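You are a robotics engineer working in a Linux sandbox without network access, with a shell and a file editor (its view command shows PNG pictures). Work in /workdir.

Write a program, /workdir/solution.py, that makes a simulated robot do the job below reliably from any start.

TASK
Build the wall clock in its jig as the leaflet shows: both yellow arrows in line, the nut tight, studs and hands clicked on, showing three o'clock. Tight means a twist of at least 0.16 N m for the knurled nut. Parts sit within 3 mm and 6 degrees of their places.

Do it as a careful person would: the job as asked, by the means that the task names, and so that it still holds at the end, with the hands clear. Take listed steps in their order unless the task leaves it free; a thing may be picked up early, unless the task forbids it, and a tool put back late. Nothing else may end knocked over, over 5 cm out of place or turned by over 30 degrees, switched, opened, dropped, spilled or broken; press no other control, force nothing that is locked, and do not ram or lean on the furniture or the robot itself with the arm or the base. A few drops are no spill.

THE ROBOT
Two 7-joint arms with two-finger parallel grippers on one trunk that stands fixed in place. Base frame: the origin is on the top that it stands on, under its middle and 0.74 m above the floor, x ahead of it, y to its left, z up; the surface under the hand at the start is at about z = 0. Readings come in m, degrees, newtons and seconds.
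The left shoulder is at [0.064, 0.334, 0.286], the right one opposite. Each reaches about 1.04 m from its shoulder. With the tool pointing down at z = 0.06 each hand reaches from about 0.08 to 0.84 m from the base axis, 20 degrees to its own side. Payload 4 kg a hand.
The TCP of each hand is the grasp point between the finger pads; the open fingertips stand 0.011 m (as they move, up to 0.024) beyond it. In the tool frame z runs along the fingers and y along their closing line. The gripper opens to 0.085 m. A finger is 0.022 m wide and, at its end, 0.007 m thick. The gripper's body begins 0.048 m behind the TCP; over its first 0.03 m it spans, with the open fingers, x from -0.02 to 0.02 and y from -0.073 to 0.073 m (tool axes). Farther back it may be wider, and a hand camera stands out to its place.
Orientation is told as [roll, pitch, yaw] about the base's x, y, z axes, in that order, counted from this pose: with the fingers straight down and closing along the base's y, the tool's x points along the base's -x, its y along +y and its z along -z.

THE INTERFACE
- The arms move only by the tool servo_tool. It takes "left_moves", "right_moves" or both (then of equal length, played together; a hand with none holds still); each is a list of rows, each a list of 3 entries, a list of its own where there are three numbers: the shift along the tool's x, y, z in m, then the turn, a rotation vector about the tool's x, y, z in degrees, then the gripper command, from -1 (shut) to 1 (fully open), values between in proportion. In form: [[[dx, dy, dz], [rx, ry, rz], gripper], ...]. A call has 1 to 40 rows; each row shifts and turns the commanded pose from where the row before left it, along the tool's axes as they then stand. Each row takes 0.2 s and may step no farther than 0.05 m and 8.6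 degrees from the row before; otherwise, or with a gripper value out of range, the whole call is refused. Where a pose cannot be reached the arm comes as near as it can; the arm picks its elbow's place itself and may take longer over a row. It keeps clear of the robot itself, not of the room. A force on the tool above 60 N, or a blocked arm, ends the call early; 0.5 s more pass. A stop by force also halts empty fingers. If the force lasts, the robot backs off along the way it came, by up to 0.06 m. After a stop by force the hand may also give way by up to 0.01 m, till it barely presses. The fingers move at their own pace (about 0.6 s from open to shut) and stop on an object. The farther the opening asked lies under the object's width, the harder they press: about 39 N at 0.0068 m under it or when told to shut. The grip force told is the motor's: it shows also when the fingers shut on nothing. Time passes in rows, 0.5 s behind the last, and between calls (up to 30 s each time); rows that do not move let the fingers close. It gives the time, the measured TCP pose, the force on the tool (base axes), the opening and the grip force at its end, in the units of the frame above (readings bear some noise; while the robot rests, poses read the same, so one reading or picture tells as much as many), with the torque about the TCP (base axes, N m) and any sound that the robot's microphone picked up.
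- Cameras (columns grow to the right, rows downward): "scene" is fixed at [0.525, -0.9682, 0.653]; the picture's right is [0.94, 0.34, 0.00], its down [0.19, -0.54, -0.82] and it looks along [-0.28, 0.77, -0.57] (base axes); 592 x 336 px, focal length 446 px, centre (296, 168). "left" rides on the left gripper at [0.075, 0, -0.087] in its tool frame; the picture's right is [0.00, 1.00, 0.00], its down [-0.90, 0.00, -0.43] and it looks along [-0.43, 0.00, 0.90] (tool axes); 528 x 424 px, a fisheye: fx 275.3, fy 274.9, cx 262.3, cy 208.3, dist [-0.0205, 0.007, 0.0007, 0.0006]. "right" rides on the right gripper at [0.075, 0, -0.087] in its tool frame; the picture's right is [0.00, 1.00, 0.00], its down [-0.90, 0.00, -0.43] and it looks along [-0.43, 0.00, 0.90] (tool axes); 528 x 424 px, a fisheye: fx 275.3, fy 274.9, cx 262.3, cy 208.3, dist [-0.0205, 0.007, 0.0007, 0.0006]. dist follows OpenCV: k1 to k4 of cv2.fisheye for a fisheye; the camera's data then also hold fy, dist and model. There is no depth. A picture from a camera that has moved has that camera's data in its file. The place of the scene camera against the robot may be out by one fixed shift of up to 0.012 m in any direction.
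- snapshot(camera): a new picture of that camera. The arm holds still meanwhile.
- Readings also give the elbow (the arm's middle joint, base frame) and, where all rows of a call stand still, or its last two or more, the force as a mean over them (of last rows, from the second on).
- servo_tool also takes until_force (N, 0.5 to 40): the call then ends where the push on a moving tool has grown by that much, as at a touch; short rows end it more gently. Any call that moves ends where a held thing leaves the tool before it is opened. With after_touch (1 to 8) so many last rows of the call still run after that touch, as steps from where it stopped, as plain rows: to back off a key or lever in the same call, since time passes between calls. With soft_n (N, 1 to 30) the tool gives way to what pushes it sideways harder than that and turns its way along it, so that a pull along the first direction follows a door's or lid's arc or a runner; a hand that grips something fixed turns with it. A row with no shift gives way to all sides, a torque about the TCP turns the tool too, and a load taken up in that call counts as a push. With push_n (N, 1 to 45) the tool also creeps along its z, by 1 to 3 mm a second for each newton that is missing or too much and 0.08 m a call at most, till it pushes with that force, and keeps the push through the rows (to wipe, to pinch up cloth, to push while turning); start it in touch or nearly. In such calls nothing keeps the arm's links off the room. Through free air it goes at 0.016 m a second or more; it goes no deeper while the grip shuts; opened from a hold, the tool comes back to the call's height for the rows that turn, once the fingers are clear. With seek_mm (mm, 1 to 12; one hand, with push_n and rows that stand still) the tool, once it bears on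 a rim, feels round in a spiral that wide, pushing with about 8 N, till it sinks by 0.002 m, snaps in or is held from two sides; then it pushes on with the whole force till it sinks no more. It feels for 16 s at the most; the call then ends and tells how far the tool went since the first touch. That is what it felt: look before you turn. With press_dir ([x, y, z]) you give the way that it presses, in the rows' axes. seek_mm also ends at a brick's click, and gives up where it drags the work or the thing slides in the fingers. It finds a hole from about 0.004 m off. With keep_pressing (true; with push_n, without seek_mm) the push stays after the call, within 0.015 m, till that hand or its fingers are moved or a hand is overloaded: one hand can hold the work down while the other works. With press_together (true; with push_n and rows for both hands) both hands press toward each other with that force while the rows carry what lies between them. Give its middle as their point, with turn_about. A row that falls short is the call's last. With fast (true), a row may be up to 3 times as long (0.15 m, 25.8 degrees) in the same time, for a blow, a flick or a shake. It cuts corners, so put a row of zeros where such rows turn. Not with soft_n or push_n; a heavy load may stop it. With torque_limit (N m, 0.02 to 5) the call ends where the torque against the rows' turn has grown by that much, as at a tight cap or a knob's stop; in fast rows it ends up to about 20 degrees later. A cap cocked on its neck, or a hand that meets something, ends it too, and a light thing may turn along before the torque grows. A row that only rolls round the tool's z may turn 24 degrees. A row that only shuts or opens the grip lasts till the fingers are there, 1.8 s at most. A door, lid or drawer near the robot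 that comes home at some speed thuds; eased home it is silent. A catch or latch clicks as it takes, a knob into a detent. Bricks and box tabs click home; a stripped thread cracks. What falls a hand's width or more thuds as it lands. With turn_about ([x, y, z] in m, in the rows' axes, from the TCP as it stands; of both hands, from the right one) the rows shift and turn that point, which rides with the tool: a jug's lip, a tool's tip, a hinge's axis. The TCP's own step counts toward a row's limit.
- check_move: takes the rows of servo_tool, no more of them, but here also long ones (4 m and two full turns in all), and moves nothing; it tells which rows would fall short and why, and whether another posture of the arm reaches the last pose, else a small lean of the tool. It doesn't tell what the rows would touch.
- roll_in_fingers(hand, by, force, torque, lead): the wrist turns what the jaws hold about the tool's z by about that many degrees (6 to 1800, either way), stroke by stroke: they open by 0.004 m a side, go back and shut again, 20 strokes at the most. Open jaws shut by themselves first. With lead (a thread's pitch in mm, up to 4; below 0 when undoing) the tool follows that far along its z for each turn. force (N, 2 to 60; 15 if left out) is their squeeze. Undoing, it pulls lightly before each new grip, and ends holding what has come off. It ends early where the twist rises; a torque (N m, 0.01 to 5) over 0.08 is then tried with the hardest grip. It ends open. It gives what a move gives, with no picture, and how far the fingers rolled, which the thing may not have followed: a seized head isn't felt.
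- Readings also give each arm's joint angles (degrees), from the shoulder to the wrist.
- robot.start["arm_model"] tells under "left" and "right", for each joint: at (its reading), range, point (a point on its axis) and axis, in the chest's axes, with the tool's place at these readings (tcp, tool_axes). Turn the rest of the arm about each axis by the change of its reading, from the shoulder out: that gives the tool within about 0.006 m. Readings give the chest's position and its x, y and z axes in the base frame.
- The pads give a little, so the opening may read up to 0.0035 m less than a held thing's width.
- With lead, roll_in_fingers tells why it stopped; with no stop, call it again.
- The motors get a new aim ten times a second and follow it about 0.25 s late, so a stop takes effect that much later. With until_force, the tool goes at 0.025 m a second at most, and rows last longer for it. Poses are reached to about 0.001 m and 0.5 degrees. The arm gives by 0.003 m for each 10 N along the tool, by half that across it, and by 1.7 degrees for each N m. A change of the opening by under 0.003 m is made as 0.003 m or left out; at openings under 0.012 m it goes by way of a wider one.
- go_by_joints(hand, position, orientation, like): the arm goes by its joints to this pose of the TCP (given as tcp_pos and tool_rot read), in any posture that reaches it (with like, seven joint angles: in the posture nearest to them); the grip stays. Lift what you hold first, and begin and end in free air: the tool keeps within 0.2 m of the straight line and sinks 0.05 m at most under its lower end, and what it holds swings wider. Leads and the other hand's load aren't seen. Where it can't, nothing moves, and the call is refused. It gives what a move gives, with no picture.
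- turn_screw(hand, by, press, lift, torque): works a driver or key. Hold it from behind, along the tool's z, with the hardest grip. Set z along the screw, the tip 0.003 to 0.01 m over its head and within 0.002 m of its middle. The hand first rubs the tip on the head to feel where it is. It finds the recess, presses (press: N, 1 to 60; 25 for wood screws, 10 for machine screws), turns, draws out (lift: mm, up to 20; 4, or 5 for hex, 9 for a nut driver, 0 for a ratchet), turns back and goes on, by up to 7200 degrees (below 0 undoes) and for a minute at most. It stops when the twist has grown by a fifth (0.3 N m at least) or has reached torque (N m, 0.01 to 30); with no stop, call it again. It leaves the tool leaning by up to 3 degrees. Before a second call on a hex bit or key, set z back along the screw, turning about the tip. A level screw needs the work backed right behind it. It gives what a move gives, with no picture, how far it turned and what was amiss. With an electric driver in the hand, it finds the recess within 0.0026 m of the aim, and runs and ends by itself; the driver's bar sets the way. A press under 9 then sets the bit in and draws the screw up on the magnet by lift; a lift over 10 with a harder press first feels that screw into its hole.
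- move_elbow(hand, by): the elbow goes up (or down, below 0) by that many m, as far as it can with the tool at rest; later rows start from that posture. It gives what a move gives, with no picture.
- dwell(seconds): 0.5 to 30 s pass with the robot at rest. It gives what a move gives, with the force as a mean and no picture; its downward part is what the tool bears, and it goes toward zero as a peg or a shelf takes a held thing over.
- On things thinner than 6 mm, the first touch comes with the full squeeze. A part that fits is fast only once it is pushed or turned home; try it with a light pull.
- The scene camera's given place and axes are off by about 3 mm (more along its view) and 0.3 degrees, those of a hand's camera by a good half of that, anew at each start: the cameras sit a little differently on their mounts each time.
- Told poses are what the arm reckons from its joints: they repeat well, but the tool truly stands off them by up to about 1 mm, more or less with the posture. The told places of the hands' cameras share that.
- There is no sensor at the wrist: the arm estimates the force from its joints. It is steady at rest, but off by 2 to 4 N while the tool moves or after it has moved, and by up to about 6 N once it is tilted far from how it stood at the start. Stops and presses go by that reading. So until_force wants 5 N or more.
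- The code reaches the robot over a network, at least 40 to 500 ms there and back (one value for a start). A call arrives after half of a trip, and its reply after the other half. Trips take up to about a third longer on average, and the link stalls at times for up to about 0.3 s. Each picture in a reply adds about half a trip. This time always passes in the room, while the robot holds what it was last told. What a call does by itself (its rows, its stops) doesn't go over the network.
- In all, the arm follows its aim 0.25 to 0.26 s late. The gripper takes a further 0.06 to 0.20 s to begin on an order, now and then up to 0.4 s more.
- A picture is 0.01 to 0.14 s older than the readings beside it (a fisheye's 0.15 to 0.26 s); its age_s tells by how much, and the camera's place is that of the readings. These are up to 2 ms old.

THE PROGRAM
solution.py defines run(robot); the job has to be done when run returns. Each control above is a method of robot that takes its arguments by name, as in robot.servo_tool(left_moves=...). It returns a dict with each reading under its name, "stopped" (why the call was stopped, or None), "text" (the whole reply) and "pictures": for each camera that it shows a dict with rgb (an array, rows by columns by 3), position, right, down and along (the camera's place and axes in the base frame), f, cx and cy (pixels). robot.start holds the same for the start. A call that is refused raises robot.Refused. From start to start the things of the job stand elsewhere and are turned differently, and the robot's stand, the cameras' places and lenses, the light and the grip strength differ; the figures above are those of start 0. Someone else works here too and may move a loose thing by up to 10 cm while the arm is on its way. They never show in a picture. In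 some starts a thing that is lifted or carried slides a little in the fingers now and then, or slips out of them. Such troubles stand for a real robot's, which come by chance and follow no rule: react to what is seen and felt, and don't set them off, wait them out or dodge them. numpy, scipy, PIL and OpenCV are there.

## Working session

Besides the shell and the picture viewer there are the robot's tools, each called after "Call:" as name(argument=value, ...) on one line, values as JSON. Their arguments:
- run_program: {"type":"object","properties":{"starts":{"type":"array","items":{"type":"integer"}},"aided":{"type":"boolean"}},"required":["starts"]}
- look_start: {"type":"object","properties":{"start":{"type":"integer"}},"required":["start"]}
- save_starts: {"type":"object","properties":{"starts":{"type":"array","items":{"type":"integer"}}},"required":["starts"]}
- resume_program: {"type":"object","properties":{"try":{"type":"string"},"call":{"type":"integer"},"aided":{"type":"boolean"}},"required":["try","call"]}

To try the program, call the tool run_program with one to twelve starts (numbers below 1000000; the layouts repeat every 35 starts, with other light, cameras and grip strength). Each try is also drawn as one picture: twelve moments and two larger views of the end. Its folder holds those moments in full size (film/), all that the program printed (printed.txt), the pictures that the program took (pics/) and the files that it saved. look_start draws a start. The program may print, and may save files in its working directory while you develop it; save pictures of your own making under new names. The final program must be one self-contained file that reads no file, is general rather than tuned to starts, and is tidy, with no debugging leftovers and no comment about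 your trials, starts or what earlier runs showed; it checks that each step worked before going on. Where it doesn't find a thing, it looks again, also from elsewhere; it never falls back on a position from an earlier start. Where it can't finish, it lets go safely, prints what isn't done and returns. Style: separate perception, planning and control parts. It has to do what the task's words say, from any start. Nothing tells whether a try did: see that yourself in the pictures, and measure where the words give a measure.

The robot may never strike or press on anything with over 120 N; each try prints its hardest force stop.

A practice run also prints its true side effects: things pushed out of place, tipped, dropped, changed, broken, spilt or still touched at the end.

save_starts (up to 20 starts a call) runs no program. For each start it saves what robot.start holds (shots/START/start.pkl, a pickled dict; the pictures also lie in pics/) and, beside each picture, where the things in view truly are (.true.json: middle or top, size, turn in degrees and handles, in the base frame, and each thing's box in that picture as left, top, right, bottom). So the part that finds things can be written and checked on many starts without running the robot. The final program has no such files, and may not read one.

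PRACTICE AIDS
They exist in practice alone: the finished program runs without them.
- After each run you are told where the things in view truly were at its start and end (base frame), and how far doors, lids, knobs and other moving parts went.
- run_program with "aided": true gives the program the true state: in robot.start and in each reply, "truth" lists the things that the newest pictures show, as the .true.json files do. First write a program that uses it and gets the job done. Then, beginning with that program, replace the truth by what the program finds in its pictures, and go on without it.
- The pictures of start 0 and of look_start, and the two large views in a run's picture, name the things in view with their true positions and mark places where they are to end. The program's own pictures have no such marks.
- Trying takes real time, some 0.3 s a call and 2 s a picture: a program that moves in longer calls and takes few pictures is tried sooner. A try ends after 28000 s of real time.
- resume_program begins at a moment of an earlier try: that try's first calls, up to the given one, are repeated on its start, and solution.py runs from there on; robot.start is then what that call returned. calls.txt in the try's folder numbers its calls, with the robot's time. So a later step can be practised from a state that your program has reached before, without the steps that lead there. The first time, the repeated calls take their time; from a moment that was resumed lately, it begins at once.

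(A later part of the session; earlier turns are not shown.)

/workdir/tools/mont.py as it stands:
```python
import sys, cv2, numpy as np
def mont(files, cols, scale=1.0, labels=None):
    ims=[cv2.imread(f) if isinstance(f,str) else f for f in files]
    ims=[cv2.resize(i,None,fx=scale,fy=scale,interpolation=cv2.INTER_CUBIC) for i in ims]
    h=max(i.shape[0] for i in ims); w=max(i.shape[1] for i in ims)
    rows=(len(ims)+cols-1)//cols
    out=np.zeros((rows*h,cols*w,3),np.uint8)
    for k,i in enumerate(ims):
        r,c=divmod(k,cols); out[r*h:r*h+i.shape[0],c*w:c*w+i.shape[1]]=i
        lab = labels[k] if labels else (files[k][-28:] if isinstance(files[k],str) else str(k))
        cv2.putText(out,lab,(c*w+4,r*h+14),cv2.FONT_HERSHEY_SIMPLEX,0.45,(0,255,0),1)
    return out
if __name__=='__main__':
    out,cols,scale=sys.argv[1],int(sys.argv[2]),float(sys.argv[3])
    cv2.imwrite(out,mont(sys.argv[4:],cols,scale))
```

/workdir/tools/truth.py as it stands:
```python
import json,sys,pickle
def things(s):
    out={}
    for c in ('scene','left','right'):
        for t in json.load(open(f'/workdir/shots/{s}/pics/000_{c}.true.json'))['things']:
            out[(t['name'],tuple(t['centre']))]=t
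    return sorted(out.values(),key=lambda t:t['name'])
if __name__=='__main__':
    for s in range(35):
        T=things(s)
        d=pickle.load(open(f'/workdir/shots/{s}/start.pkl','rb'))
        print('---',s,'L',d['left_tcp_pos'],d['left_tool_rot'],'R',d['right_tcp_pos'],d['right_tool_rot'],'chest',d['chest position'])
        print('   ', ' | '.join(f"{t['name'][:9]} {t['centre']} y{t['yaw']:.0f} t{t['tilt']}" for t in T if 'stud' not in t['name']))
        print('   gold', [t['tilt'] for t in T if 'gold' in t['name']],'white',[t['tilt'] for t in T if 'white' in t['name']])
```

View /workdir/v/a.png

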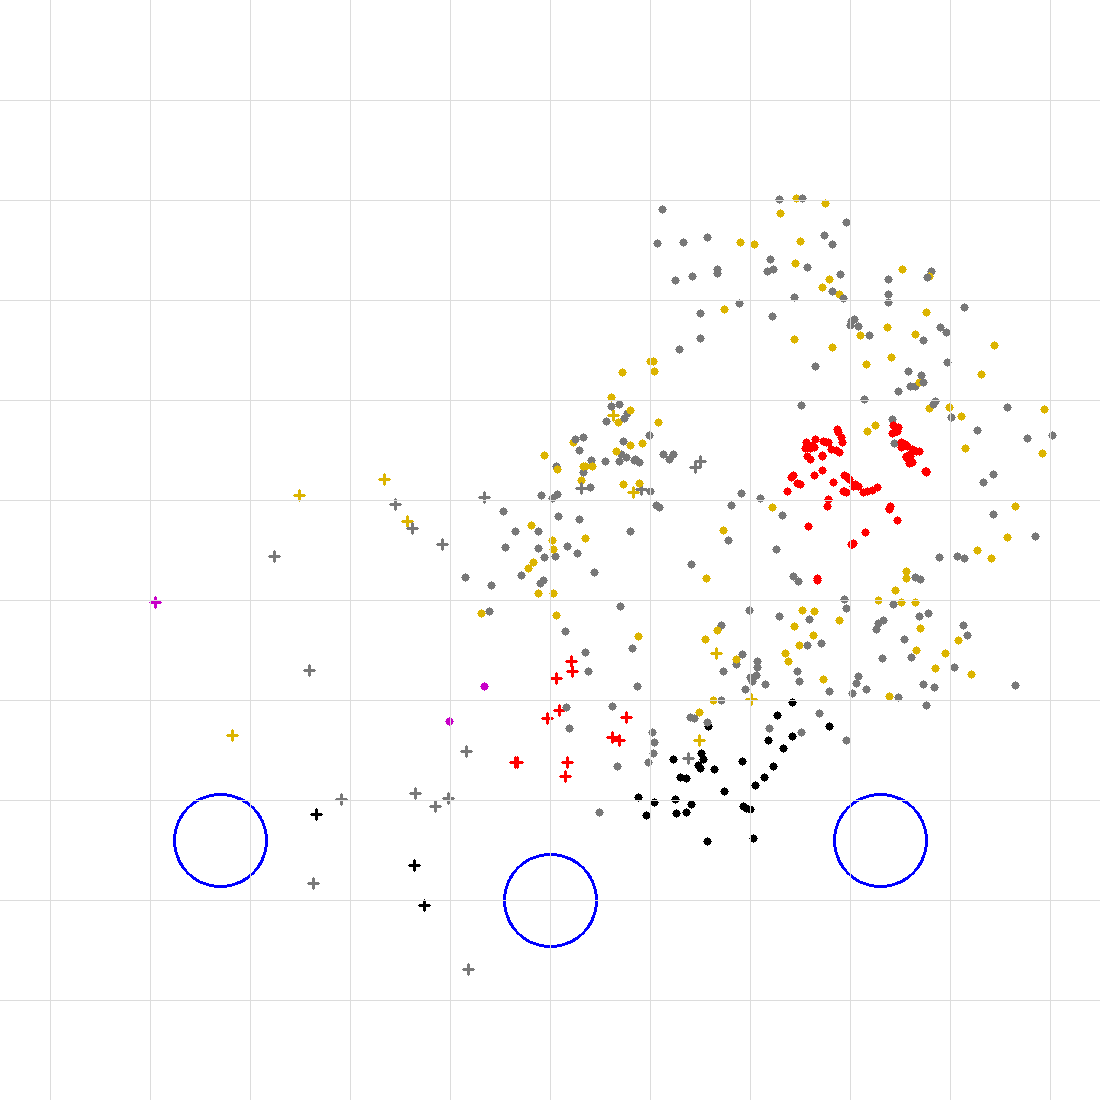

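View /workdir/v/c.png

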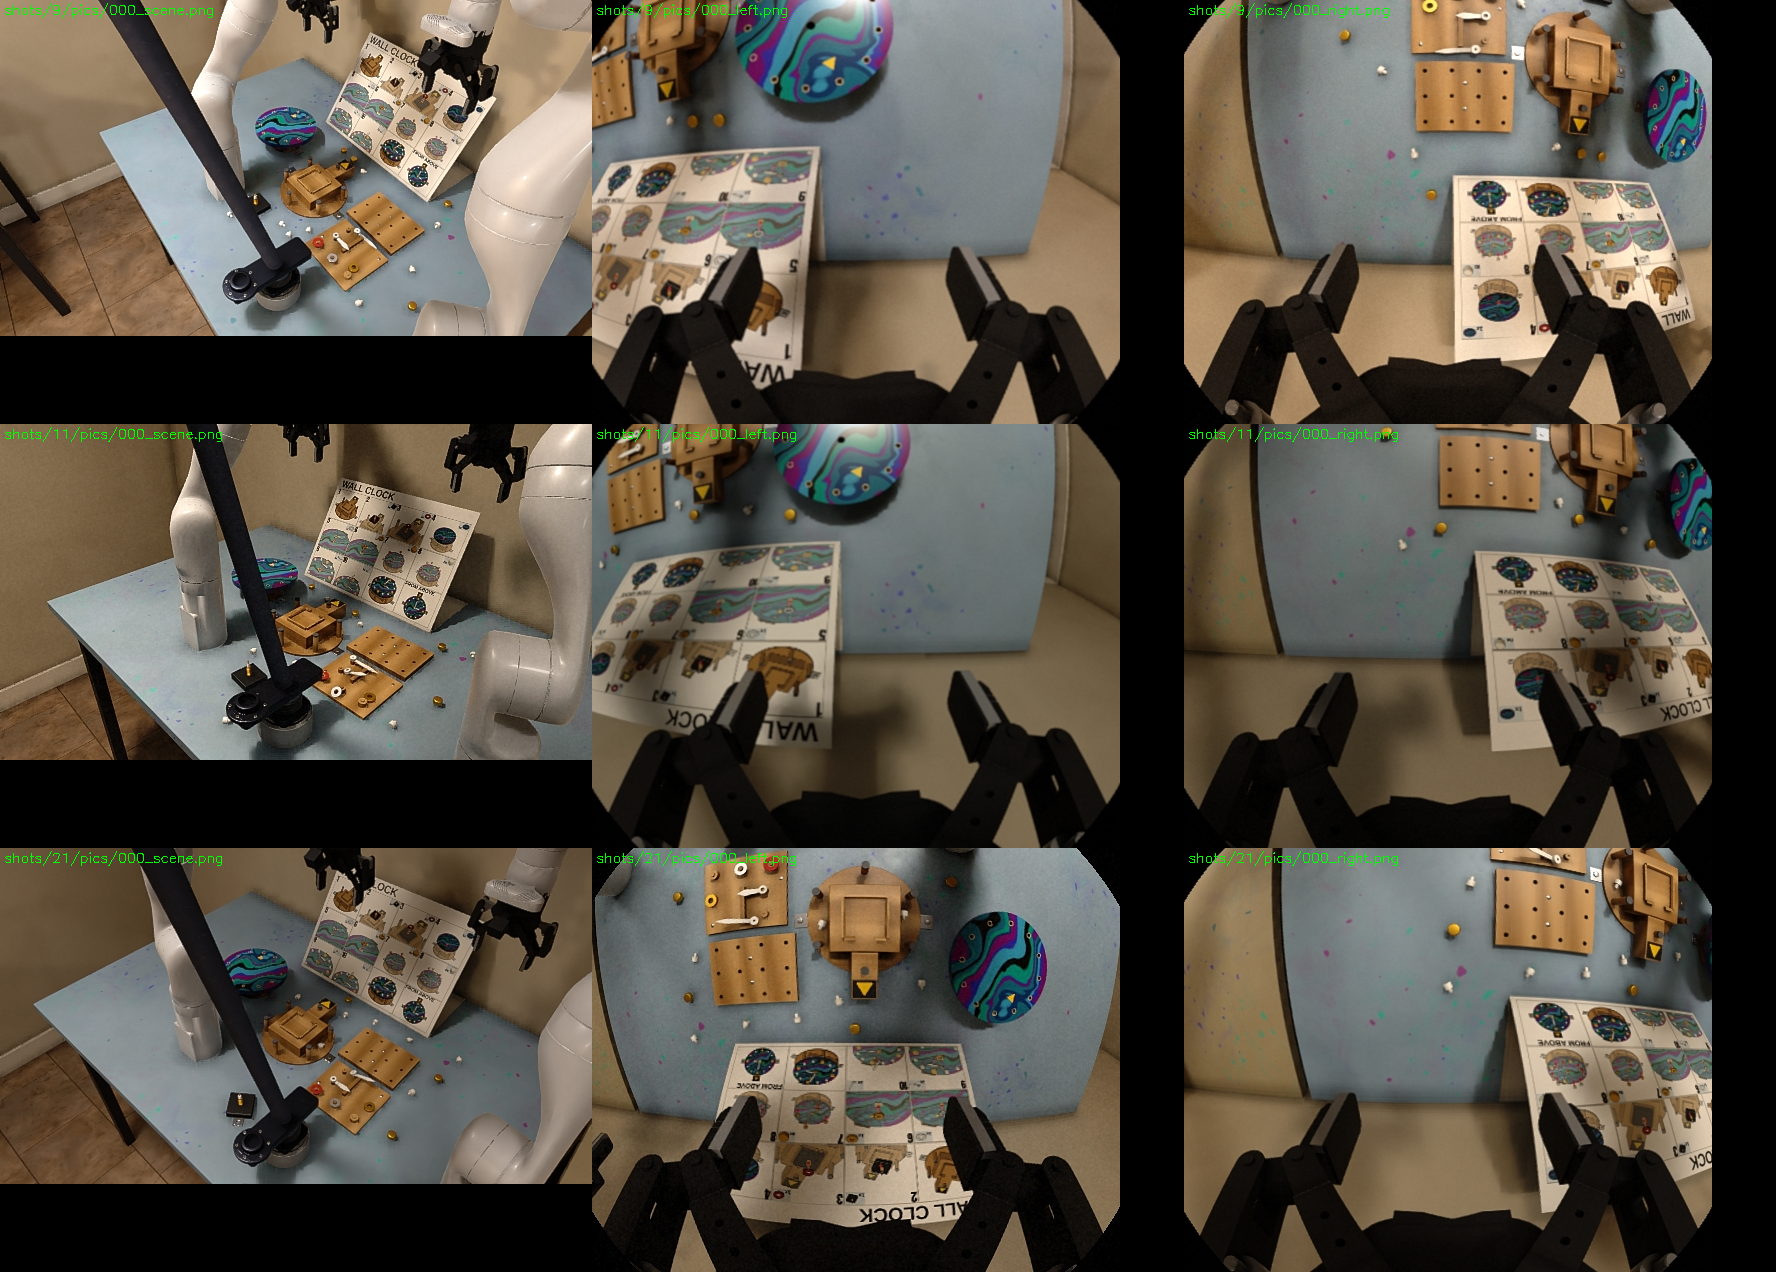

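```bash
cd /workdir; mkdir -p exp; cat > exp/base.py <<'E'
import numpy as np, cv2, pickle, time
from scipy.spatial.transform import Rotation as Rot
DOWN = np.diag([-1.0, 1.0, -1.0])
def rpy_to_R(rpy): return Rot.from_euler('xyz', rpy, degrees=True).as_matrix() @ DOWN
def R_to_rpy(R): return Rot.from_matrix(R @ DOWN).as_euler('xyz', degrees=True)
def unit(v): v=np.asarray(v,float); return v/np.linalg.norm(v)
def rotv(v): return Rot.from_rotvec(np.radians(v)).as_matrix()
class Cam:
    def __init__(s,p):
        s.p=np.array(p['position'],float); s.R=np.array([p['right'],p['down'],p['along']],float)
        u,_,vt=np.linalg.svd(s.R); s.R=u@vt
        s.f=np.array([p['f'],p.get('fy',p['f'])]); s.c=np.array([p['cx'],p['cy']]); s.k=np.array(p['dist']) if p.get('model')=='fisheye' else None
        s.rgb=p.get('rgb')
    def project(s,P):
        q=(np.asarray(P,float)-s.p)@s.R.T
        if s.k is None: return q[...,:2]/q[...,2:]*s.f+s.c
        r=np.hypot(q[...,0],q[...,1])+1e-12; t=np.arctan2(r,q[...,2]); t2=t*t
        td=t*(1+t2*(s.k[0]+t2*(s.k[1]+t2*(s.k[2]+t2*s.k[3]))))
        return q[...,:2]*(td/r)[...,None]*s.f+s.c
    def ray(s,uv):
        m=(np.asarray(uv,float)-s.c)/s.f
        if s.k is None: d=np.concatenate([m,np.ones_like(m[...,:1])],-1)
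        else:
            td=np.hypot(m[...,0],m[...,1])+1e-12; t=td.copy()
            for _ in range(6):
                t2=t*t; t=td/(1+t2*(s.k[0]+t2*(s.k[1]+t2*(s.k[2]+t2*s.k[3]))))
            d=np.concatenate([m*(np.sin(t)/td)[...,None],np.cos(t)[...,None]],-1)
        d=d@s.R; return d/np.linalg.norm(d,axis=-1,keepdims=True)
    def at_z(s,uv,z):
        d=s.ray(uv); return s.p+d*((z-s.p[2])/d[...,2])[...,None]
class Bot:
    def __init__(s,robot):
        s.r=robot; s.last=dict(robot.start); s.grip={'left':1.0,'right':1.0}; s.n=0; s.log=[]
    def take(s,rep):
        s.last.update({k:v for k,v in rep.items() if k!='pictures'}); return rep
    def pose(s,h): return np.array(s.last[h+'_tcp_pos'],float), rpy_to_R(s.last[h+'_tool_rot'])
    def rows(s,h,p,R,step=0.04,dstep=8.0,start=None):
        p0,R0=start or s.pose(h); p=np.asarray(p,float)
        rv=Rot.from_matrix(R0.T@R).as_rotvec(degrees=True)
        n=int(max(1,np.ceil(np.linalg.norm(p-p0)/step),np.ceil(np.linalg.norm(rv)/dstep)))
        out=[]; Rc=R0
        for i in range(n):
            out.append([(Rc.T@(p-p0)/n).tolist(),(rv/n).tolist(),s.grip[h]]); Rc=Rc@rotv(rv/n)
        return out
    def move(s,h,p,R=None,step=0.04,dstep=8.0,**kw):
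        if R is None: R=s.pose(h)[1]
        rows=s.rows(h,p,R,step,dstep)
        for i in range(0,len(rows),40):
            rep=s.take(s.r.servo_tool(**{h+'_moves':rows[i:i+40]},**kw))
        q,Q=s.pose(h)
        print(h,'move',np.round(p,4),'err mm',np.round((q-p)*1000,1),'deg',round(np.degrees(Rot.from_matrix(Q.T@R).magnitude()),2),'F',rep[h+'_wrist_force'],'stop',rep['stopped'],'q',rep[h+'_joint angles'],'t',rep['time_s'])
        return rep
    def setgrip(s,h,w):
        s.grip[h]=float(np.clip(w/0.085*2-1,-1,1))
        rep=s.take(s.r.servo_tool(**{h+'_moves':[[[0,0,0],[0,0,0],s.grip[h]]]}))
        print(h,'grip',w,'->',rep[h+'_width'],rep[h+'_gripper_force'],'F',rep[h+'_wrist_force'],rep['stopped']); return rep
    def snap(s,c,name=None):
        rep=s.take(s.r.snapshot(camera=c)); p=rep['pictures'][c]
        name=name or 's%03d'%s.n; s.n+=1
        d={k:v for k,v in rep.items() if k!='pictures'}; d['pic']=p; d['cam']=c
        for k,v in s.last.items():
            if k not in ('pictures','arm_model'): d.setdefault(k,v)
        pickle.dump(d,open(name+'.pkl','wb'))
        return Cam(p)
def look_pose(target, cam_dir, dist, up_hint):
    """tool pose whose camera looks along cam_dir at target; picture-down along up_hint"""
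    a=unit(cam_dir); d=unit(np.asarray(up_hint,float)-a*np.dot(up_hint,a)); r=np.cross(d,a)
    C=np.array([[0,1,0],[-0.903,0,-0.4297],[-0.4297,0,0.903]])
    R=np.array([r,d,a]).T@C
    u,_,vt=np.linalg.svd(R); R=u@vt
    return np.asarray(target)-a*dist-R@np.array([0.075,0,-0.087]),R
E
cat > tools/ld.py <<'E'
import sys; sys.path.insert(0,'/workdir/exp'); sys.path.insert(0,'/workdir/tools')
from base import *
def start(s): return pickle.load(open(f'/workdir/shots/{s}/start.pkl','rb'))
def tri(cams,uvs):
    A=np.zeros((3,3)); b=np.zeros(3)
    for c,uv in zip(cams,uvs):
        d=c.ray(np.array(uv,float)); M=np.eye(3)-np.outer(d,d); A+=M; b+=M@c.p
    return np.linalg.solve(A,b)
E
python3 - <<'E'
import sys; sys.path.insert(0,'/workdir/tools')
from ld import *
d=start(0); S=Cam(d['pictures']['scene']); L=Cam(d['pictures']['left'])
a=lambda x,y,k:(x/k,y/k)
print('BL',tri([S,L],[a(920,316,2.6),a(950,105,2.4)]))
print('BR',tri([S,L],[a(1172,518,2.6),a(538,485,2.4)]))
print('TR',tri([S,L],[a(1376,215,2.6),a(700,868,2.4)]))
print('arrow',tri([S,L],[a(974,413,2.6),a(608,230,2.4)]))
print('pocket',tri([S,L],[a(878,438,2.6),a(487,118,2.4)]))
E
```

```text
BL [0.29309367 0.17444778 0.0192159 ]
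BR [ 0.58339719 -0.10917226  0.01807064]
TR [ 0.68461953 -0.00621573  0.26957143]
arrow [ 0.39817269 -0.05608933  0.05484052]
pocket [ 0.32549896 -0.12680795  0.05585774]
```

```bash
cd /workdir; cat > exp/e1.py <<'E'
def run(robot):
    b=Bot(robot)
    BL=np.array([0.293,0.174,0.019]); BR=np.array([0.583,-0.109,0.018]); TR=np.array([0.685,-0.006,0.27])
    u=BR-BL; v=TR-BR; n=unit(np.cross(u,v)); print(n)
    rep=b.move('left',[0.36,-0.05,0.33],rpy_to_R([0,0,45]))
    print(rep.keys(), list(rep.get('pictures',{}).keys())); print(rep['text'])
    k=0
    for r,fv in enumerate([0.75,0.46,0.17]):
        for c in ([0,1,2,3] if r%2==0 else [3,2,1,0]):
            tg=BL+u*(0.135+0.243*c)+v*fv
            p,R=look_pose(tg,-n,0.148,v)
            p=p+unit(v)*0.01
            if k==0: b.move('left',p+n*0.06,R)
            b.move('left',p,R); b.snap('left','leaf%d%d'%(r,c)); k+=1
    b.move('left',p+n*0.06+[0,0,0.05],R)
E
cat exp/base.py exp/e1.py > solution.py
```

```text
(no output)
```

Call:
run_program(starts=[0], aided=true)

```text
start 0: the program ran to its end; ended at 23 s after 27 calls; force stops 0; side effects: none; picture: runs/004_start0/film.png
truly, at the start (base frame, m): clock movement middle [0.059, -0.157, 0.026], turned -17.0 degrees; rubber washer middle [0.356, -0.302, 0.019], turned -45.0 degrees; poured disc middle [0.214, 0.066, 0.057], turned -20.0 degrees; steel washer middle [0.392, -0.339, 0.019], turned -45.0 degrees; knurled nut middle [0.467, -0.342, 0.012], turned 41.0 degrees; hour hand middle [0.408, -0.296, 0.022], turned -51.0 degrees; minute hand middle [0.471, -0.287, 0.018], turned -135.0 degrees; gold hour stud middle [0.26, -0.408, 0.008], turned -149.0 degrees; white hour stud middle [0.216, -0.215, 0.006], turned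 -86.0 degrees; white hour stud middle [0.629, -0.381, 0.006], turned 169.0 degrees; gold hour stud middle [0.204, -0.339, 0.008], turned 172.0 degrees; white hour stud middle [0.434, -0.006, 0.006], turned 36.0 degrees; white hour stud middle [0.321, -0.37, 0.006], turned -72.0 degrees; gold hour stud middle [0.687, -0.23, 0.008], turned -142.0 degrees; white hour stud middle [0.691, -0.112, 0.006], turned 11.0 degrees; white hour stud middle [0.574, -0.308, 0.006], turned -75.0 degrees
truly, at the end (base frame, m): clock movement middle [0.059, -0.157, 0.026], turned -17.0 degrees; rubber washer middle [0.356, -0.302, 0.019], turned -45.0 degrees; poured disc middle [0.214, 0.066, 0.057], turned -20.0 degrees; steel washer middle [0.392, -0.339, 0.019], turned -45.0 degrees; knurled nut middle [0.467, -0.342, 0.012], turned 41.0 degrees; hour hand middle [0.408, -0.296, 0.022], turned -51.0 degrees; minute hand middle [0.471, -0.287, 0.018], turned -135.0 degrees; gold hour stud middle [0.26, -0.408, 0.008], turned -149.0 degrees; white hour stud middle [0.216, -0.215, 0.006], turned -86.0 degrees; white hour stud middle [0.629, -0.381, 0.006], turned 169.0 degrees; gold hour stud middle [0.204, -0.339, 0.008], turned 172.0 degrees; white hour stud middle [0.434, -0.006, 0.006], turned 36.0 degrees; white hour stud middle [0.321, -0.37, 0.006], turned -72.0 degrees; gold hour stud middle [0.687, -0.23, 0.008], turned -142.0 degrees; white hour stud middle [0.691, -0.112, 0.006], turned 11.0 degrees; white hour stud middle [0.574, -0.308, 0.006], turned -75.0 degrees
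0.384, -0.5062, 0.3488]
right_tool_rot: [0.0, 0.0, -0.1]
right_wrist_force: [-0.4, -0.1, 0.1]
right_moment: [-0.02, -0.07, -0.06]
right_width: 0.0852
right_gripper_force: 0.1
right_joint angles: [-5.4, 7.9, 27.4, 91.0, -3.6, 82.1, -147.0]
right_elbow: [0.12, -0.342, 0.702]
left joints allow a turn about the tool's z of: [100.0, -300.0]
chest position: [0.0, -0.0001, 0.2859]
chest axes: [[1.0, 0.0, 0.0], [0.0, 1.0, 0.0], [0.0, 0.0, 1.0]]
left move [0.364  0.1669 0.2913] err mm [ 0.9 -0.2  1.5] deg 0.24 F [-0.2, -0.1, 1.6] stop None q [65.9, 9.1, 9.7, 110.2, 34.0, 72.3, 64.5] t 3.7
left move [0.4003 0.2042 0.2614] err mm [ 0.3  0.2 -0.1] deg 0.53 F [-0.4, 0.7, 1.9] stop None q [60.1, 10.9, 12.7, 115.2, 37.4, 62.5, 66.8] t 4.7
left move [0.4708 0.1354 0.2611] err mm [ 0.  -0.1 -0.3] deg 0.19 F [-2.2, 2.5, 2.2] stop None q [58.1, 22.5, 14.3, 98.3, 32.6, 64.5, 73.9] t 6.2
left move [0.5412 0.0667 0.2609] err mm [-0.4 -0.2  0.5] deg 0.19 F [-1.6, 1.0, 2.8] stop None q [54.6, 34.6, 12.7, 77.6, 29.1, 71.1, 80.1] t 7.8
left move [ 0.6117 -0.0021  0.2607] err mm [-0.7  0.2 -0.1] deg 0.19 F [-0.5, 1.9, 1.5] stop None q [51.0, 48.9, 11.3, 49.9, 26.3, 82.4, 87.1] t 9.3
left move [ 0.5821 -0.032   0.1876] err mm [0.4 0.4 0.1] deg 0.68 F [2.0, 1.5, 1.7] stop None q [56.2, 52.2, 13.0, 57.5, 25.8, 74.7, 79.1] t 10.8
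left move [0.5117 0.0368 0.1878] err mm [ 0.2 -0.4  1. ] deg 0.5 F [2.4, 0.4, 0.6] stop None q [59.4, 39.5, 13.4, 83.1, 28.7, 64.2, 71.6] t 12.3
left move [0.4412 0.1056 0.1881] err mm [-0.2 -0.2  0.2] deg 0.33 F [1.1, 1.2, 1.3] stop None q [63.7, 29.3, 14.4, 103.6, 33.3, 57.4, 63.1] t 13.8
left move [0.3707 0.1743 0.1883] err mm [-0.8  0.1 -0.4] deg 0.33 F [-0.1, -1.0, 0.8] stop None q [69.3, 19.3, 16.5, 121.4, 37.3, 53.0, 54.8] t 15.3
left move [0.3411 0.1445 0.1152] err mm [ 0.9 -0.7  0.5] deg 0.45 F [2.3, 1.1, 2.3] stop None q [73.5, 30.0, 14.6, 123.7, 38.3, 44.5, 42.0] t 16.9
left move [0.4116 0.0757 0.115 ] err mm [ 0.2 -0.7 -0.5] deg 0.46 F [-1.3, 1.0, 2.0] stop None q [67.5, 37.7, 13.0, 105.6, 33.7, 51.0, 53.5] t 18.4
left move [0.4821 0.0069 0.1147] err mm [-0.3  0.6  0.5] deg 0.31 F [-1.6, 1.5, 2.6] stop None q [62.5, 46.4, 10.9, 85.2, 30.7, 59.9, 61.3] t 19.9
left move [ 0.5526 -0.0618  0.1145] err mm [-0.9 -0.4  0.2] deg 0.24 F [-0.7, 3.8, 1.2] stop None q [58.3, 57.7, 8.9, 59.4, 28.4, 71.5, 70.4] t 21.5
left move [ 0.5163 -0.0991  0.1944] err mm [-0.1  0.5  0.7] deg 0.5 F [0.8, 1.5, 1.8] stop None q [61.6, 54.3, 7.7, 50.4, 27.2, 84.2, 72.8] t 23.0
```

```bash
cd /workdir; ls -R runs/004_start0 | head -70; head -30 runs/004_start0/printed.txt; head -8 runs/004_start0/calls.txt | cut -c1-300
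```

```text
runs/004_start0:
calls.txt
film
film.png
leaf00.pkl
leaf01.pkl
leaf02.pkl
leaf03.pkl
leaf10.pkl
leaf11.pkl
leaf12.pkl
leaf13.pkl
leaf20.pkl
leaf21.pkl
leaf22.pkl
leaf23.pkl
pics
printed.txt
solution.py

runs/004_start0/film:
00_0s.png
01_0s.png
02_6s.png
03_6s.png
04_6s.png
05_12s.png
06_12s.png
07_18s.png
08_18s.png
09_18s.png
10_23s.png
11_23s.png

runs/004_start0/pics:
000_left.json
000_left.png
000_right.json
000_right.png
000_scene.json
000_scene.png
004_left.json
004_left.png
007_left.json
007_left.png
009_left.json
009_left.png
011_left.json
011_left.png
013_left.json
013_left.png
016_left.json
016_left.png
018_left.json
018_left.png
020_left.json
020_left.png
022_left.json
022_left.png
025_left.json
025_left.png
027_left.json
027_left.png
029_left.json
029_left.png
[-0.60452518 -0.62123997  0.49860827]
left move [ 0.36 -0.05  0.33] err mm [ 0.2  0.7 -0.3] deg 0.3 F [0.1, -0.3, 0.7] stop None q [54.6, 23.7, 5.1, 72.2, -2.1, 84.0, 85.0] t 1.8
dict_keys(['stopped', 'text', 'time_s', 'left_tcp_pos', 'left_tool_rot', 'left_wrist_force', 'left_moment', 'left_width', 'left_gripper_force', 'left_joint angles', 'left_elbow', 'right_tcp_pos', 'right_tool_rot', 'right_wrist_force', 'right_moment', 'right_width', 'right_gripper_force', 'right_joint angles', 'right_elbow', "left joints allow a turn about the tool's z of", 'chest position', 'chest axes', 'truth', 'pictures']) []
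time_s: 1.8
left_tcp_pos: [0.3602, -0.0493, 0.3297]
left_tool_rot: [-0.2, 0.1, 45.2]
left_wrist_force: [0.1, -0.3, 0.7]
left_moment: [-0.21, -0.15, 0.17]
left_width: 0.0852
left_gripper_force: 0.0
left_joint angles: [54.6, 23.7, 5.1, 72.2, -2.1, 84.0, 85.0]
left_elbow: [0.1629, 0.1948, 0.6711]
right_tcp_pos: [0.384, -0.5062, 0.3488]
right_tool_rot: [0.0, 0.0, -0.1]
right_wrist_force: [-0.4, -0.1, 0.1]
right_moment: [-0.02, -0.07, -0.06]
right_width: 0.0852
right_gripper_force: 0.1
right_joint angles: [-5.4, 7.9, 27.4, 91.0, -3.6, 82.1, -147.0]
right_elbow: [0.12, -0.342, 0.702]
left joints allow a turn about the tool's z of: [100.0, -300.0]
chest position: [0.0, -0.0001, 0.2859]
chest axes: [[1.0, 0.0, 0.0], [0.0, 1.0, 0.0], [0.0, 0.0, 1.0]]
left move [0.364  0.1669 0.2913] err mm [ 0.9 -0.2  1.5] deg 0.24 F [-0.2, -0.1, 1.6] stop None q [65.9, 9.1, 9.7, 110.2, 34.0, 72.3, 64.5] t 3.7
left move [0.4003 0.2042 0.2614] err mm [ 0.3  0.2 -0.1] deg 0.53 F [-0.4, 0.7, 1.9] stop None q [60.1, 10.9, 12.7, 115.2, 37.4, 62.5, 66.8] t 4.7
left move [0.4708 0.1354 0.2611] err mm [ 0.  -0.1 -0.3] deg 0.19 F [-2.2, 2.5, 2.2] stop None q [58.1, 22.5, 14.3, 98.3, 32.6, 64.5, 73.9] t 6.2
left move [0.5412 0.0667 0.2609] err mm [-0.4 -0.2  0.5] deg 0.19 F [-1.6, 1.0, 2.8] stop None q [54.6, 34.6, 12.7, 77.6, 29.1, 71.1, 80.1] t 7.8
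left move [ 0.6117 -0.0021  0.2607] err mm [-0.7  0.2 -0.1] deg 0.19 F [-0.5, 1.9, 1.5] stop None q [51.0, 48.9, 11.3, 49.9, 26.3, 82.4, 87.1] t 9.3
left move [ 0.5821 -0.032   0.1876] err mm [0.4 0.4 0.1] deg 0.68 F [2.0, 1.5, 1.7] stop None q [56.2, 52.2, 13.0, 57.5, 25.8, 74.7, 79.1] t 10.8
left move [0.5117 0.0368 0.1878] err mm [ 0.2 -0.4  1. ] deg 0.5 F [2.4, 0.4, 0.6] stop None q [59.4, 39.5, 13.4, 83.1, 28.7, 64.2, 71.6] t 12.3
1 1.8 s servo_tool
2 3.7 s servo_tool
3 4.7 s servo_tool
4 4.9 s snapshot
5 6.2 s servo_tool
6 6.4 s snapshot
7 7.8 s servo_tool
8 7.9 s snapshot
```

```bash
cd /workdir; python3 - <<'E'
import sys; sys.path.insert(0,'/workdir/tools')
from ld import *
from mont import mont
BL=np.array([0.293,0.174,0.019]); BR=np.array([0.583,-0.109,0.018]); TR=np.array([0.685,-0.006,0.27])
u=BR-BL; v=TR-BR
ims=[]
for r,fv in enumerate([0.75,0.46,0.17]):
    for c in range(4):
        d=pickle.load(open('runs/004_start0/leaf%d%d.pkl'%(r,c),'rb')); C=Cam(d['pic'])
        tg=BL+u*(0.135+0.243*c)+v*fv
        X,Y=np.meshgrid(np.linspace(-0.056,0.056,784),np.linspace(0.048,-0.048,672))
        P=tg+X[...,None]*unit(u)+Y[...,None]*unit(v)
        m=C.project(P).astype(np.float32)
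        ims.append(cv2.remap(C.rgb[...,::-1].copy(),m[...,0],m[...,1],cv2.INTER_LANCZOS4))
for i in range(3): cv2.imwrite('v/%s.png'%'abc'[i],mont(ims[4*i:4*i+4],2))
E
```

```text
(no output)
```

View /workdir/v/a.png

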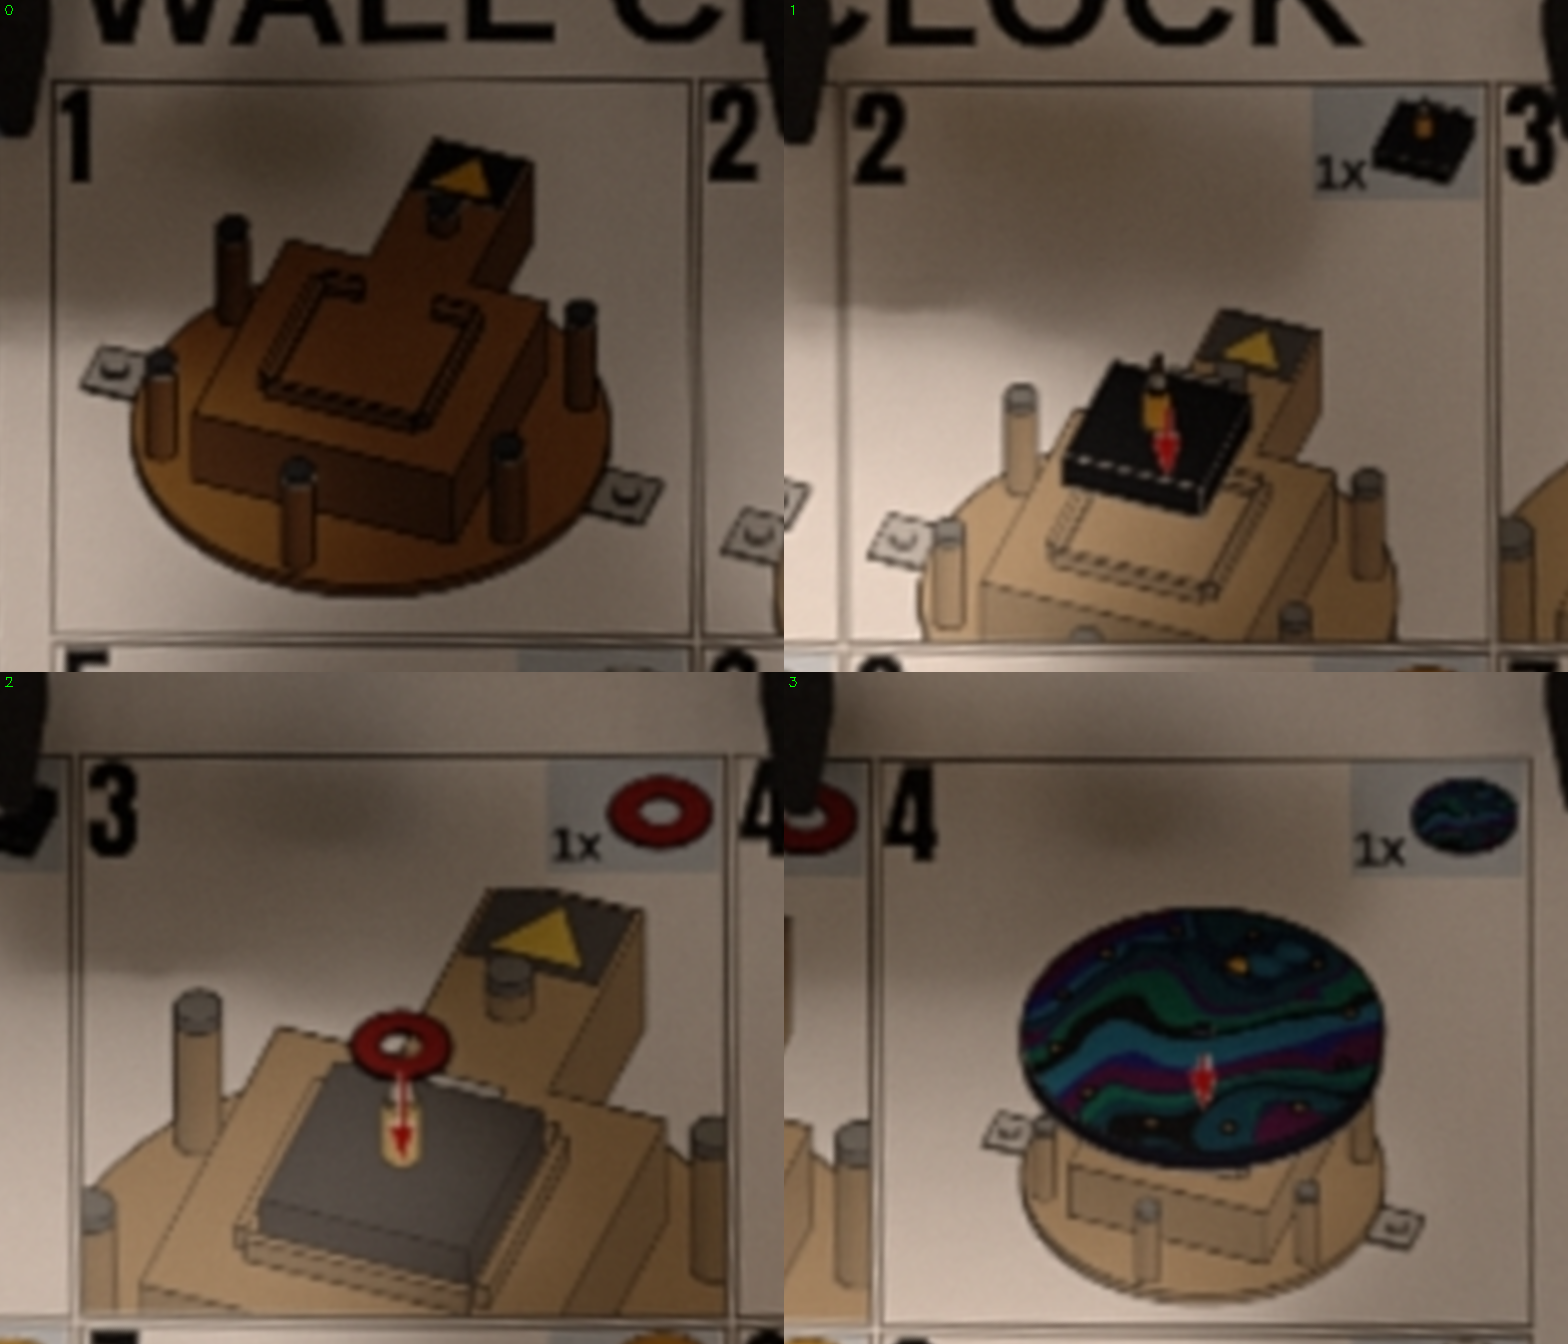

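View /workdir/v/b.png

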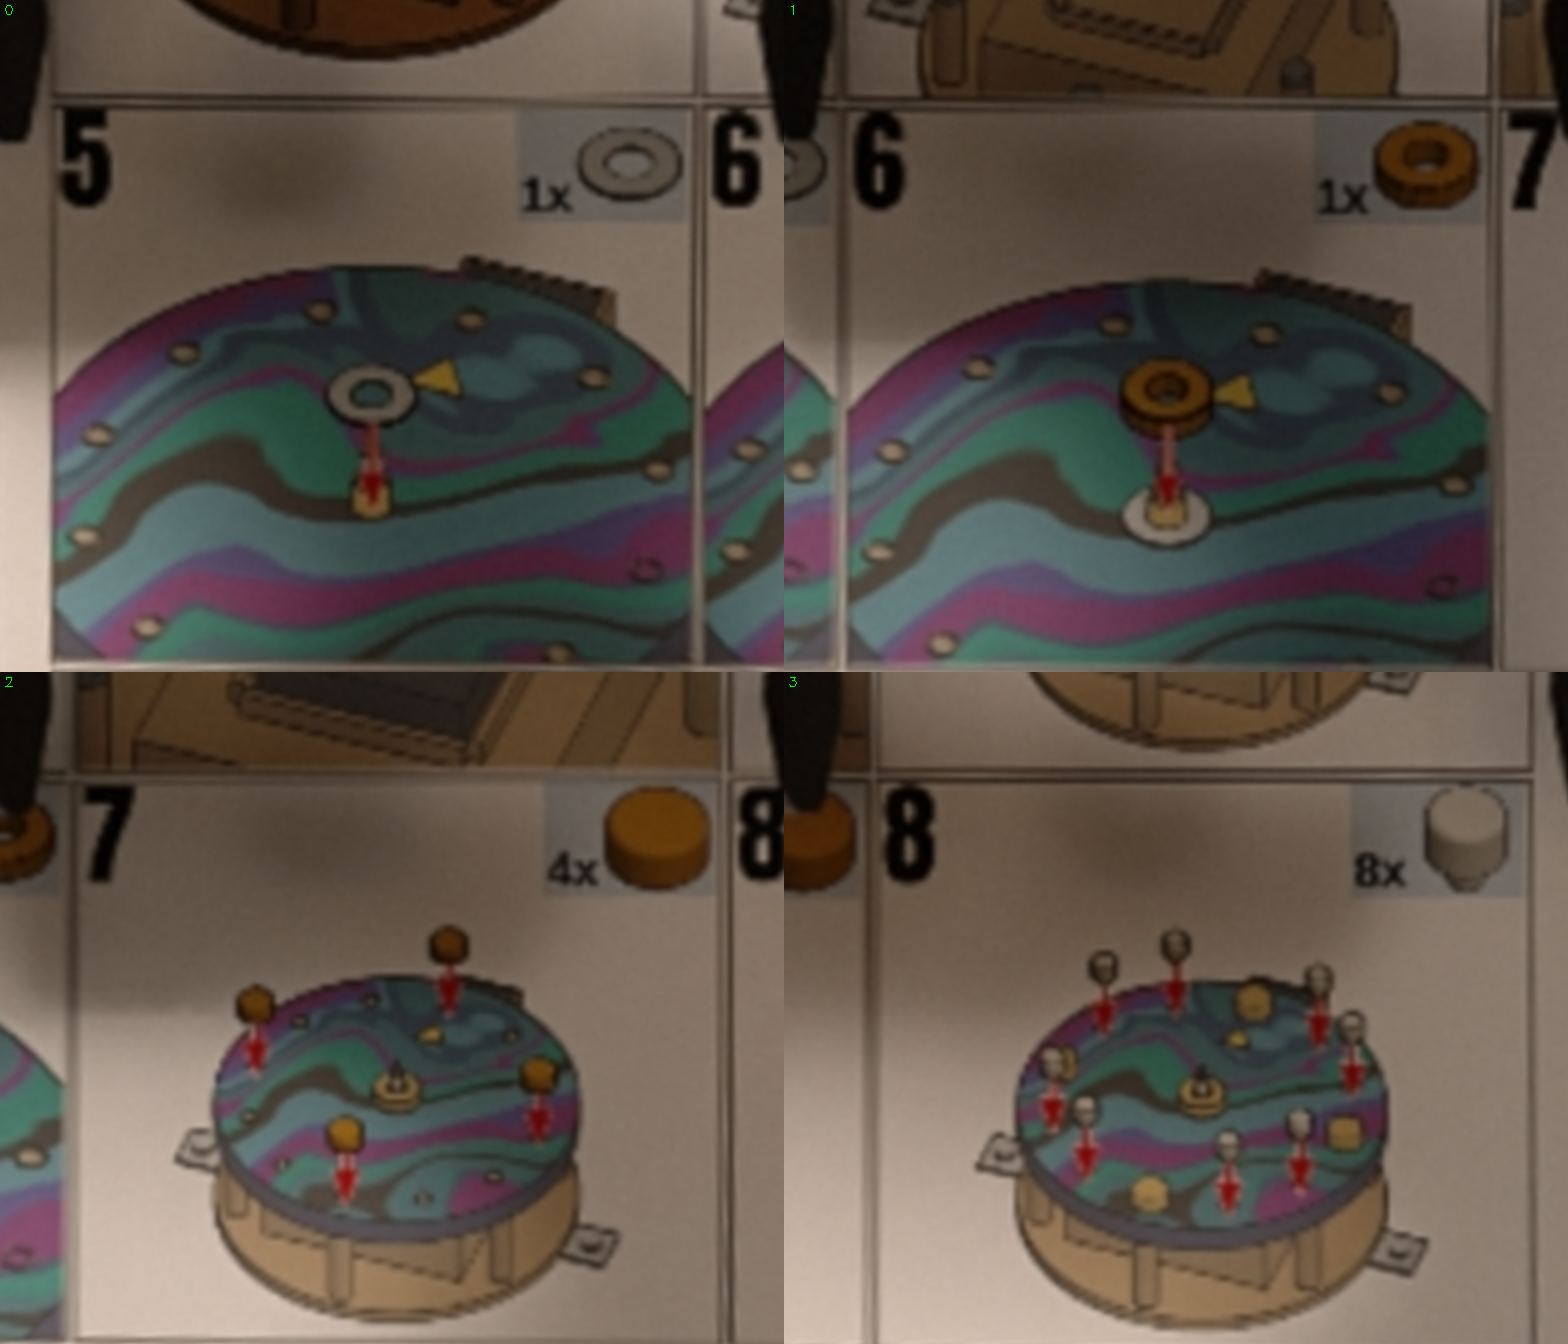

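View /workdir/v/c.png

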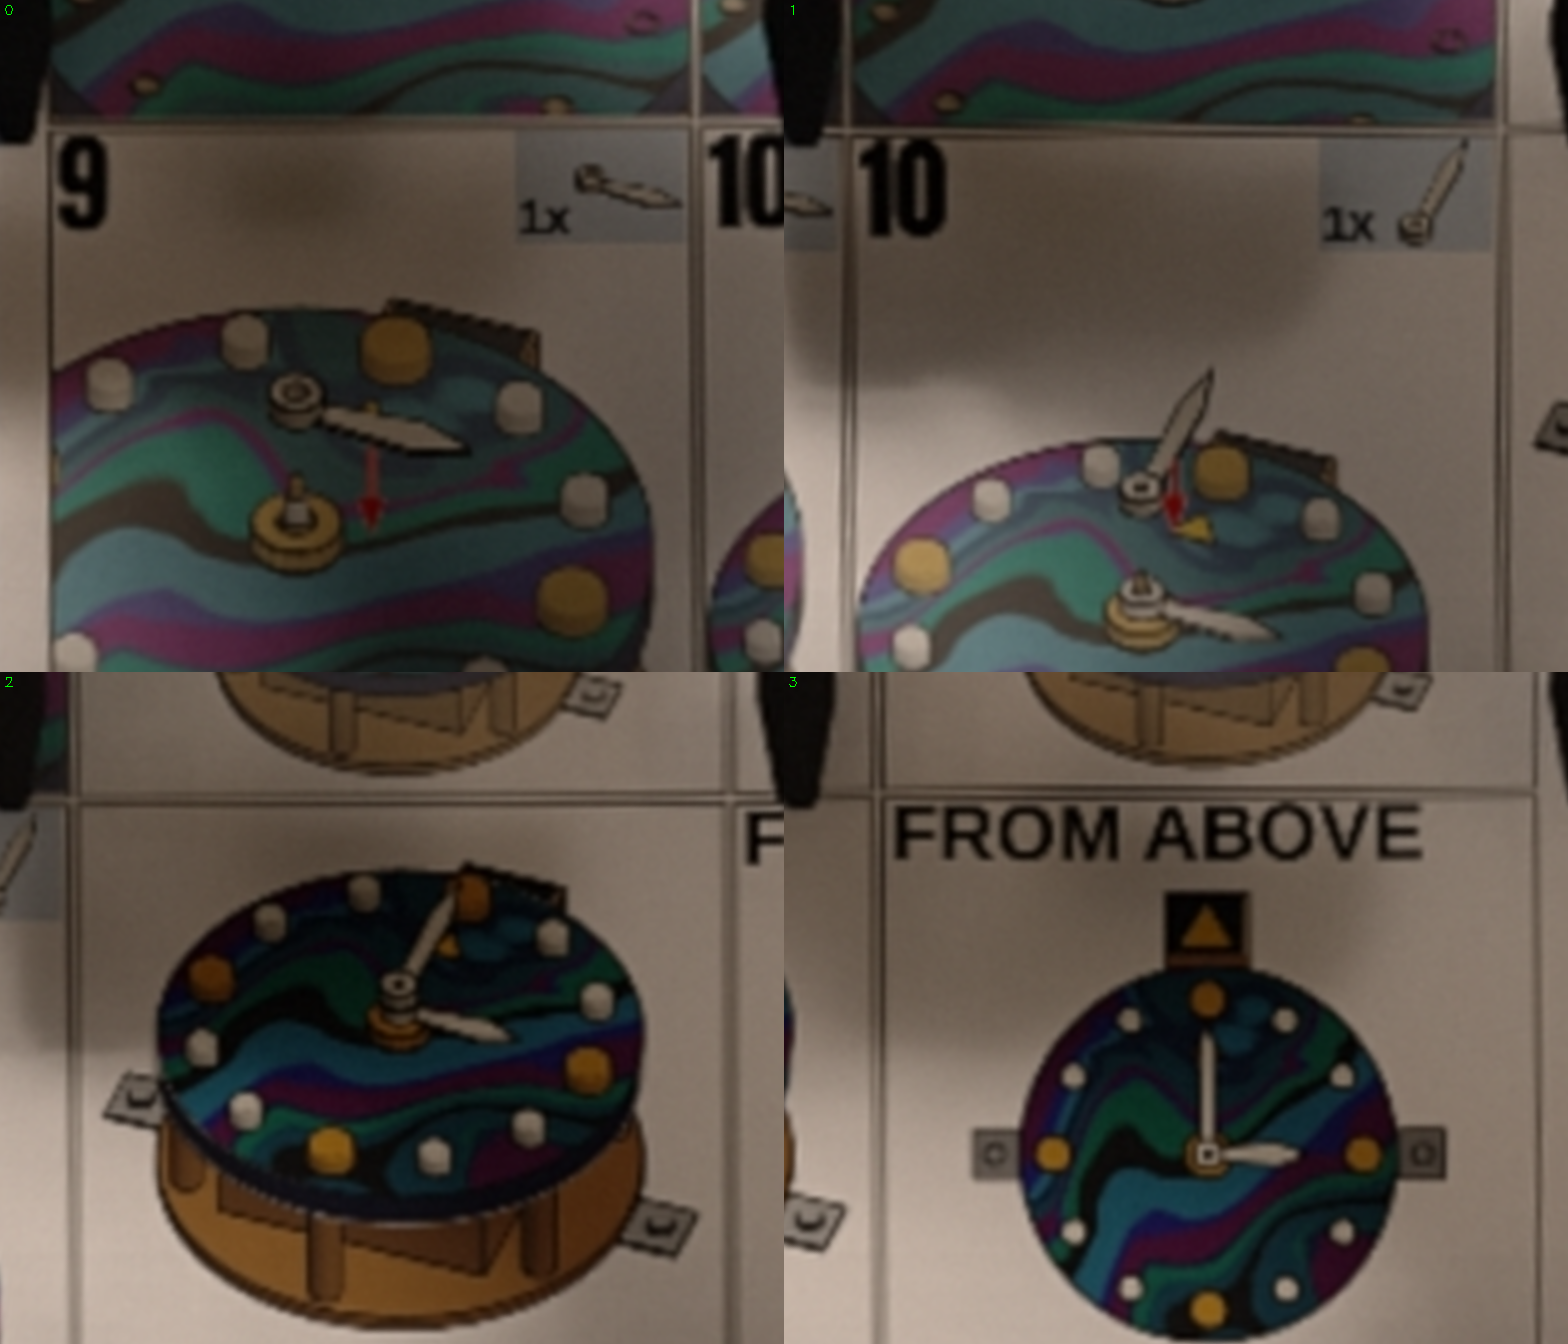

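```bash
cd /workdir
cat > exp/e2.py <<'E'
def run(robot):
    b=Bot(robot)
    def view(h,name,tg,yaw,elev,dist):
        a=np.array([np.cos(np.radians(yaw))*np.cos(np.radians(elev)),np.sin(np.radians(yaw))*np.cos(np.radians(elev)),-np.sin(np.radians(elev))])
        p,R=look_pose(tg,a,dist,[np.cos(np.radians(yaw))*np.sin(np.radians(elev)),np.sin(np.radians(yaw))*np.sin(np.radians(elev)),np.cos(np.radians(elev))])
        q,_=b.pose(h)
        b.move(h,p,R); b.snap(h,name)
    b.move('left',[0.35,0.3,0.40],rpy_to_R([0,0,45]))
    h='right'
    b.move(h,[0.38,-0.4,0.25],rpy_to_R([0,0,45]))
    for yaw in (45,135,225,300):
        view(h,'tray%d'%yaw,[0.42,-0.31,0.02],yaw,75,0.16)
    for yaw in (300,225,135,45):
        view(h,'jig%d'%yaw,[0.335,-0.117,0.055],yaw,70,0.17)
    view(h,'jigfar',[0.335,-0.117,0.055],45,45,0.2)
    view(h,'disc1',[0.214,0.066,0.06],60,45,0.22)
    view(h,'disc2',[0.214,0.066,0.06],80,80,0.2)
    b.move(h,[0.25,-0.15,0.2],rpy_to_R([0,0,120]))
    for yaw,el in ((140,65),(185,45),(215,65)):
        view(h,'mov%d'%yaw,[0.059,-0.157,0.02],yaw,el,0.165)
    b.move(h,[0.25,-0.3,0.2],rpy_to_R([0,0,180]))
    view(h,'white1',[0.321,-0.37,0.006],198,65,0.135)
    view(h,'white2',[0.321,-0.37,0.006],108,65,0.135)
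    view(h,'gold1',[0.26,-0.408,0.008],108,35,0.145)
    b.move(h,[0.38,-0.4,0.2],rpy_to_R([0,0,90]))
    view(h,'trayside',[0.42,-0.31,0.02],60,35,0.19)
    b.move(h,[0.42,-0.3,0.2],rpy_to_R([0,0,90]))
    view(h,'rack',[0.5,-0.2,0.012],90,75,0.17)
    for w in (0.05,0.025,0.012,0.0):
        b.setgrip(h,w); b.snap(h,'grip%d'%(w*1000))
E
cat exp/base.py exp/e2.py > solution.py
```

```text
(no output)
```

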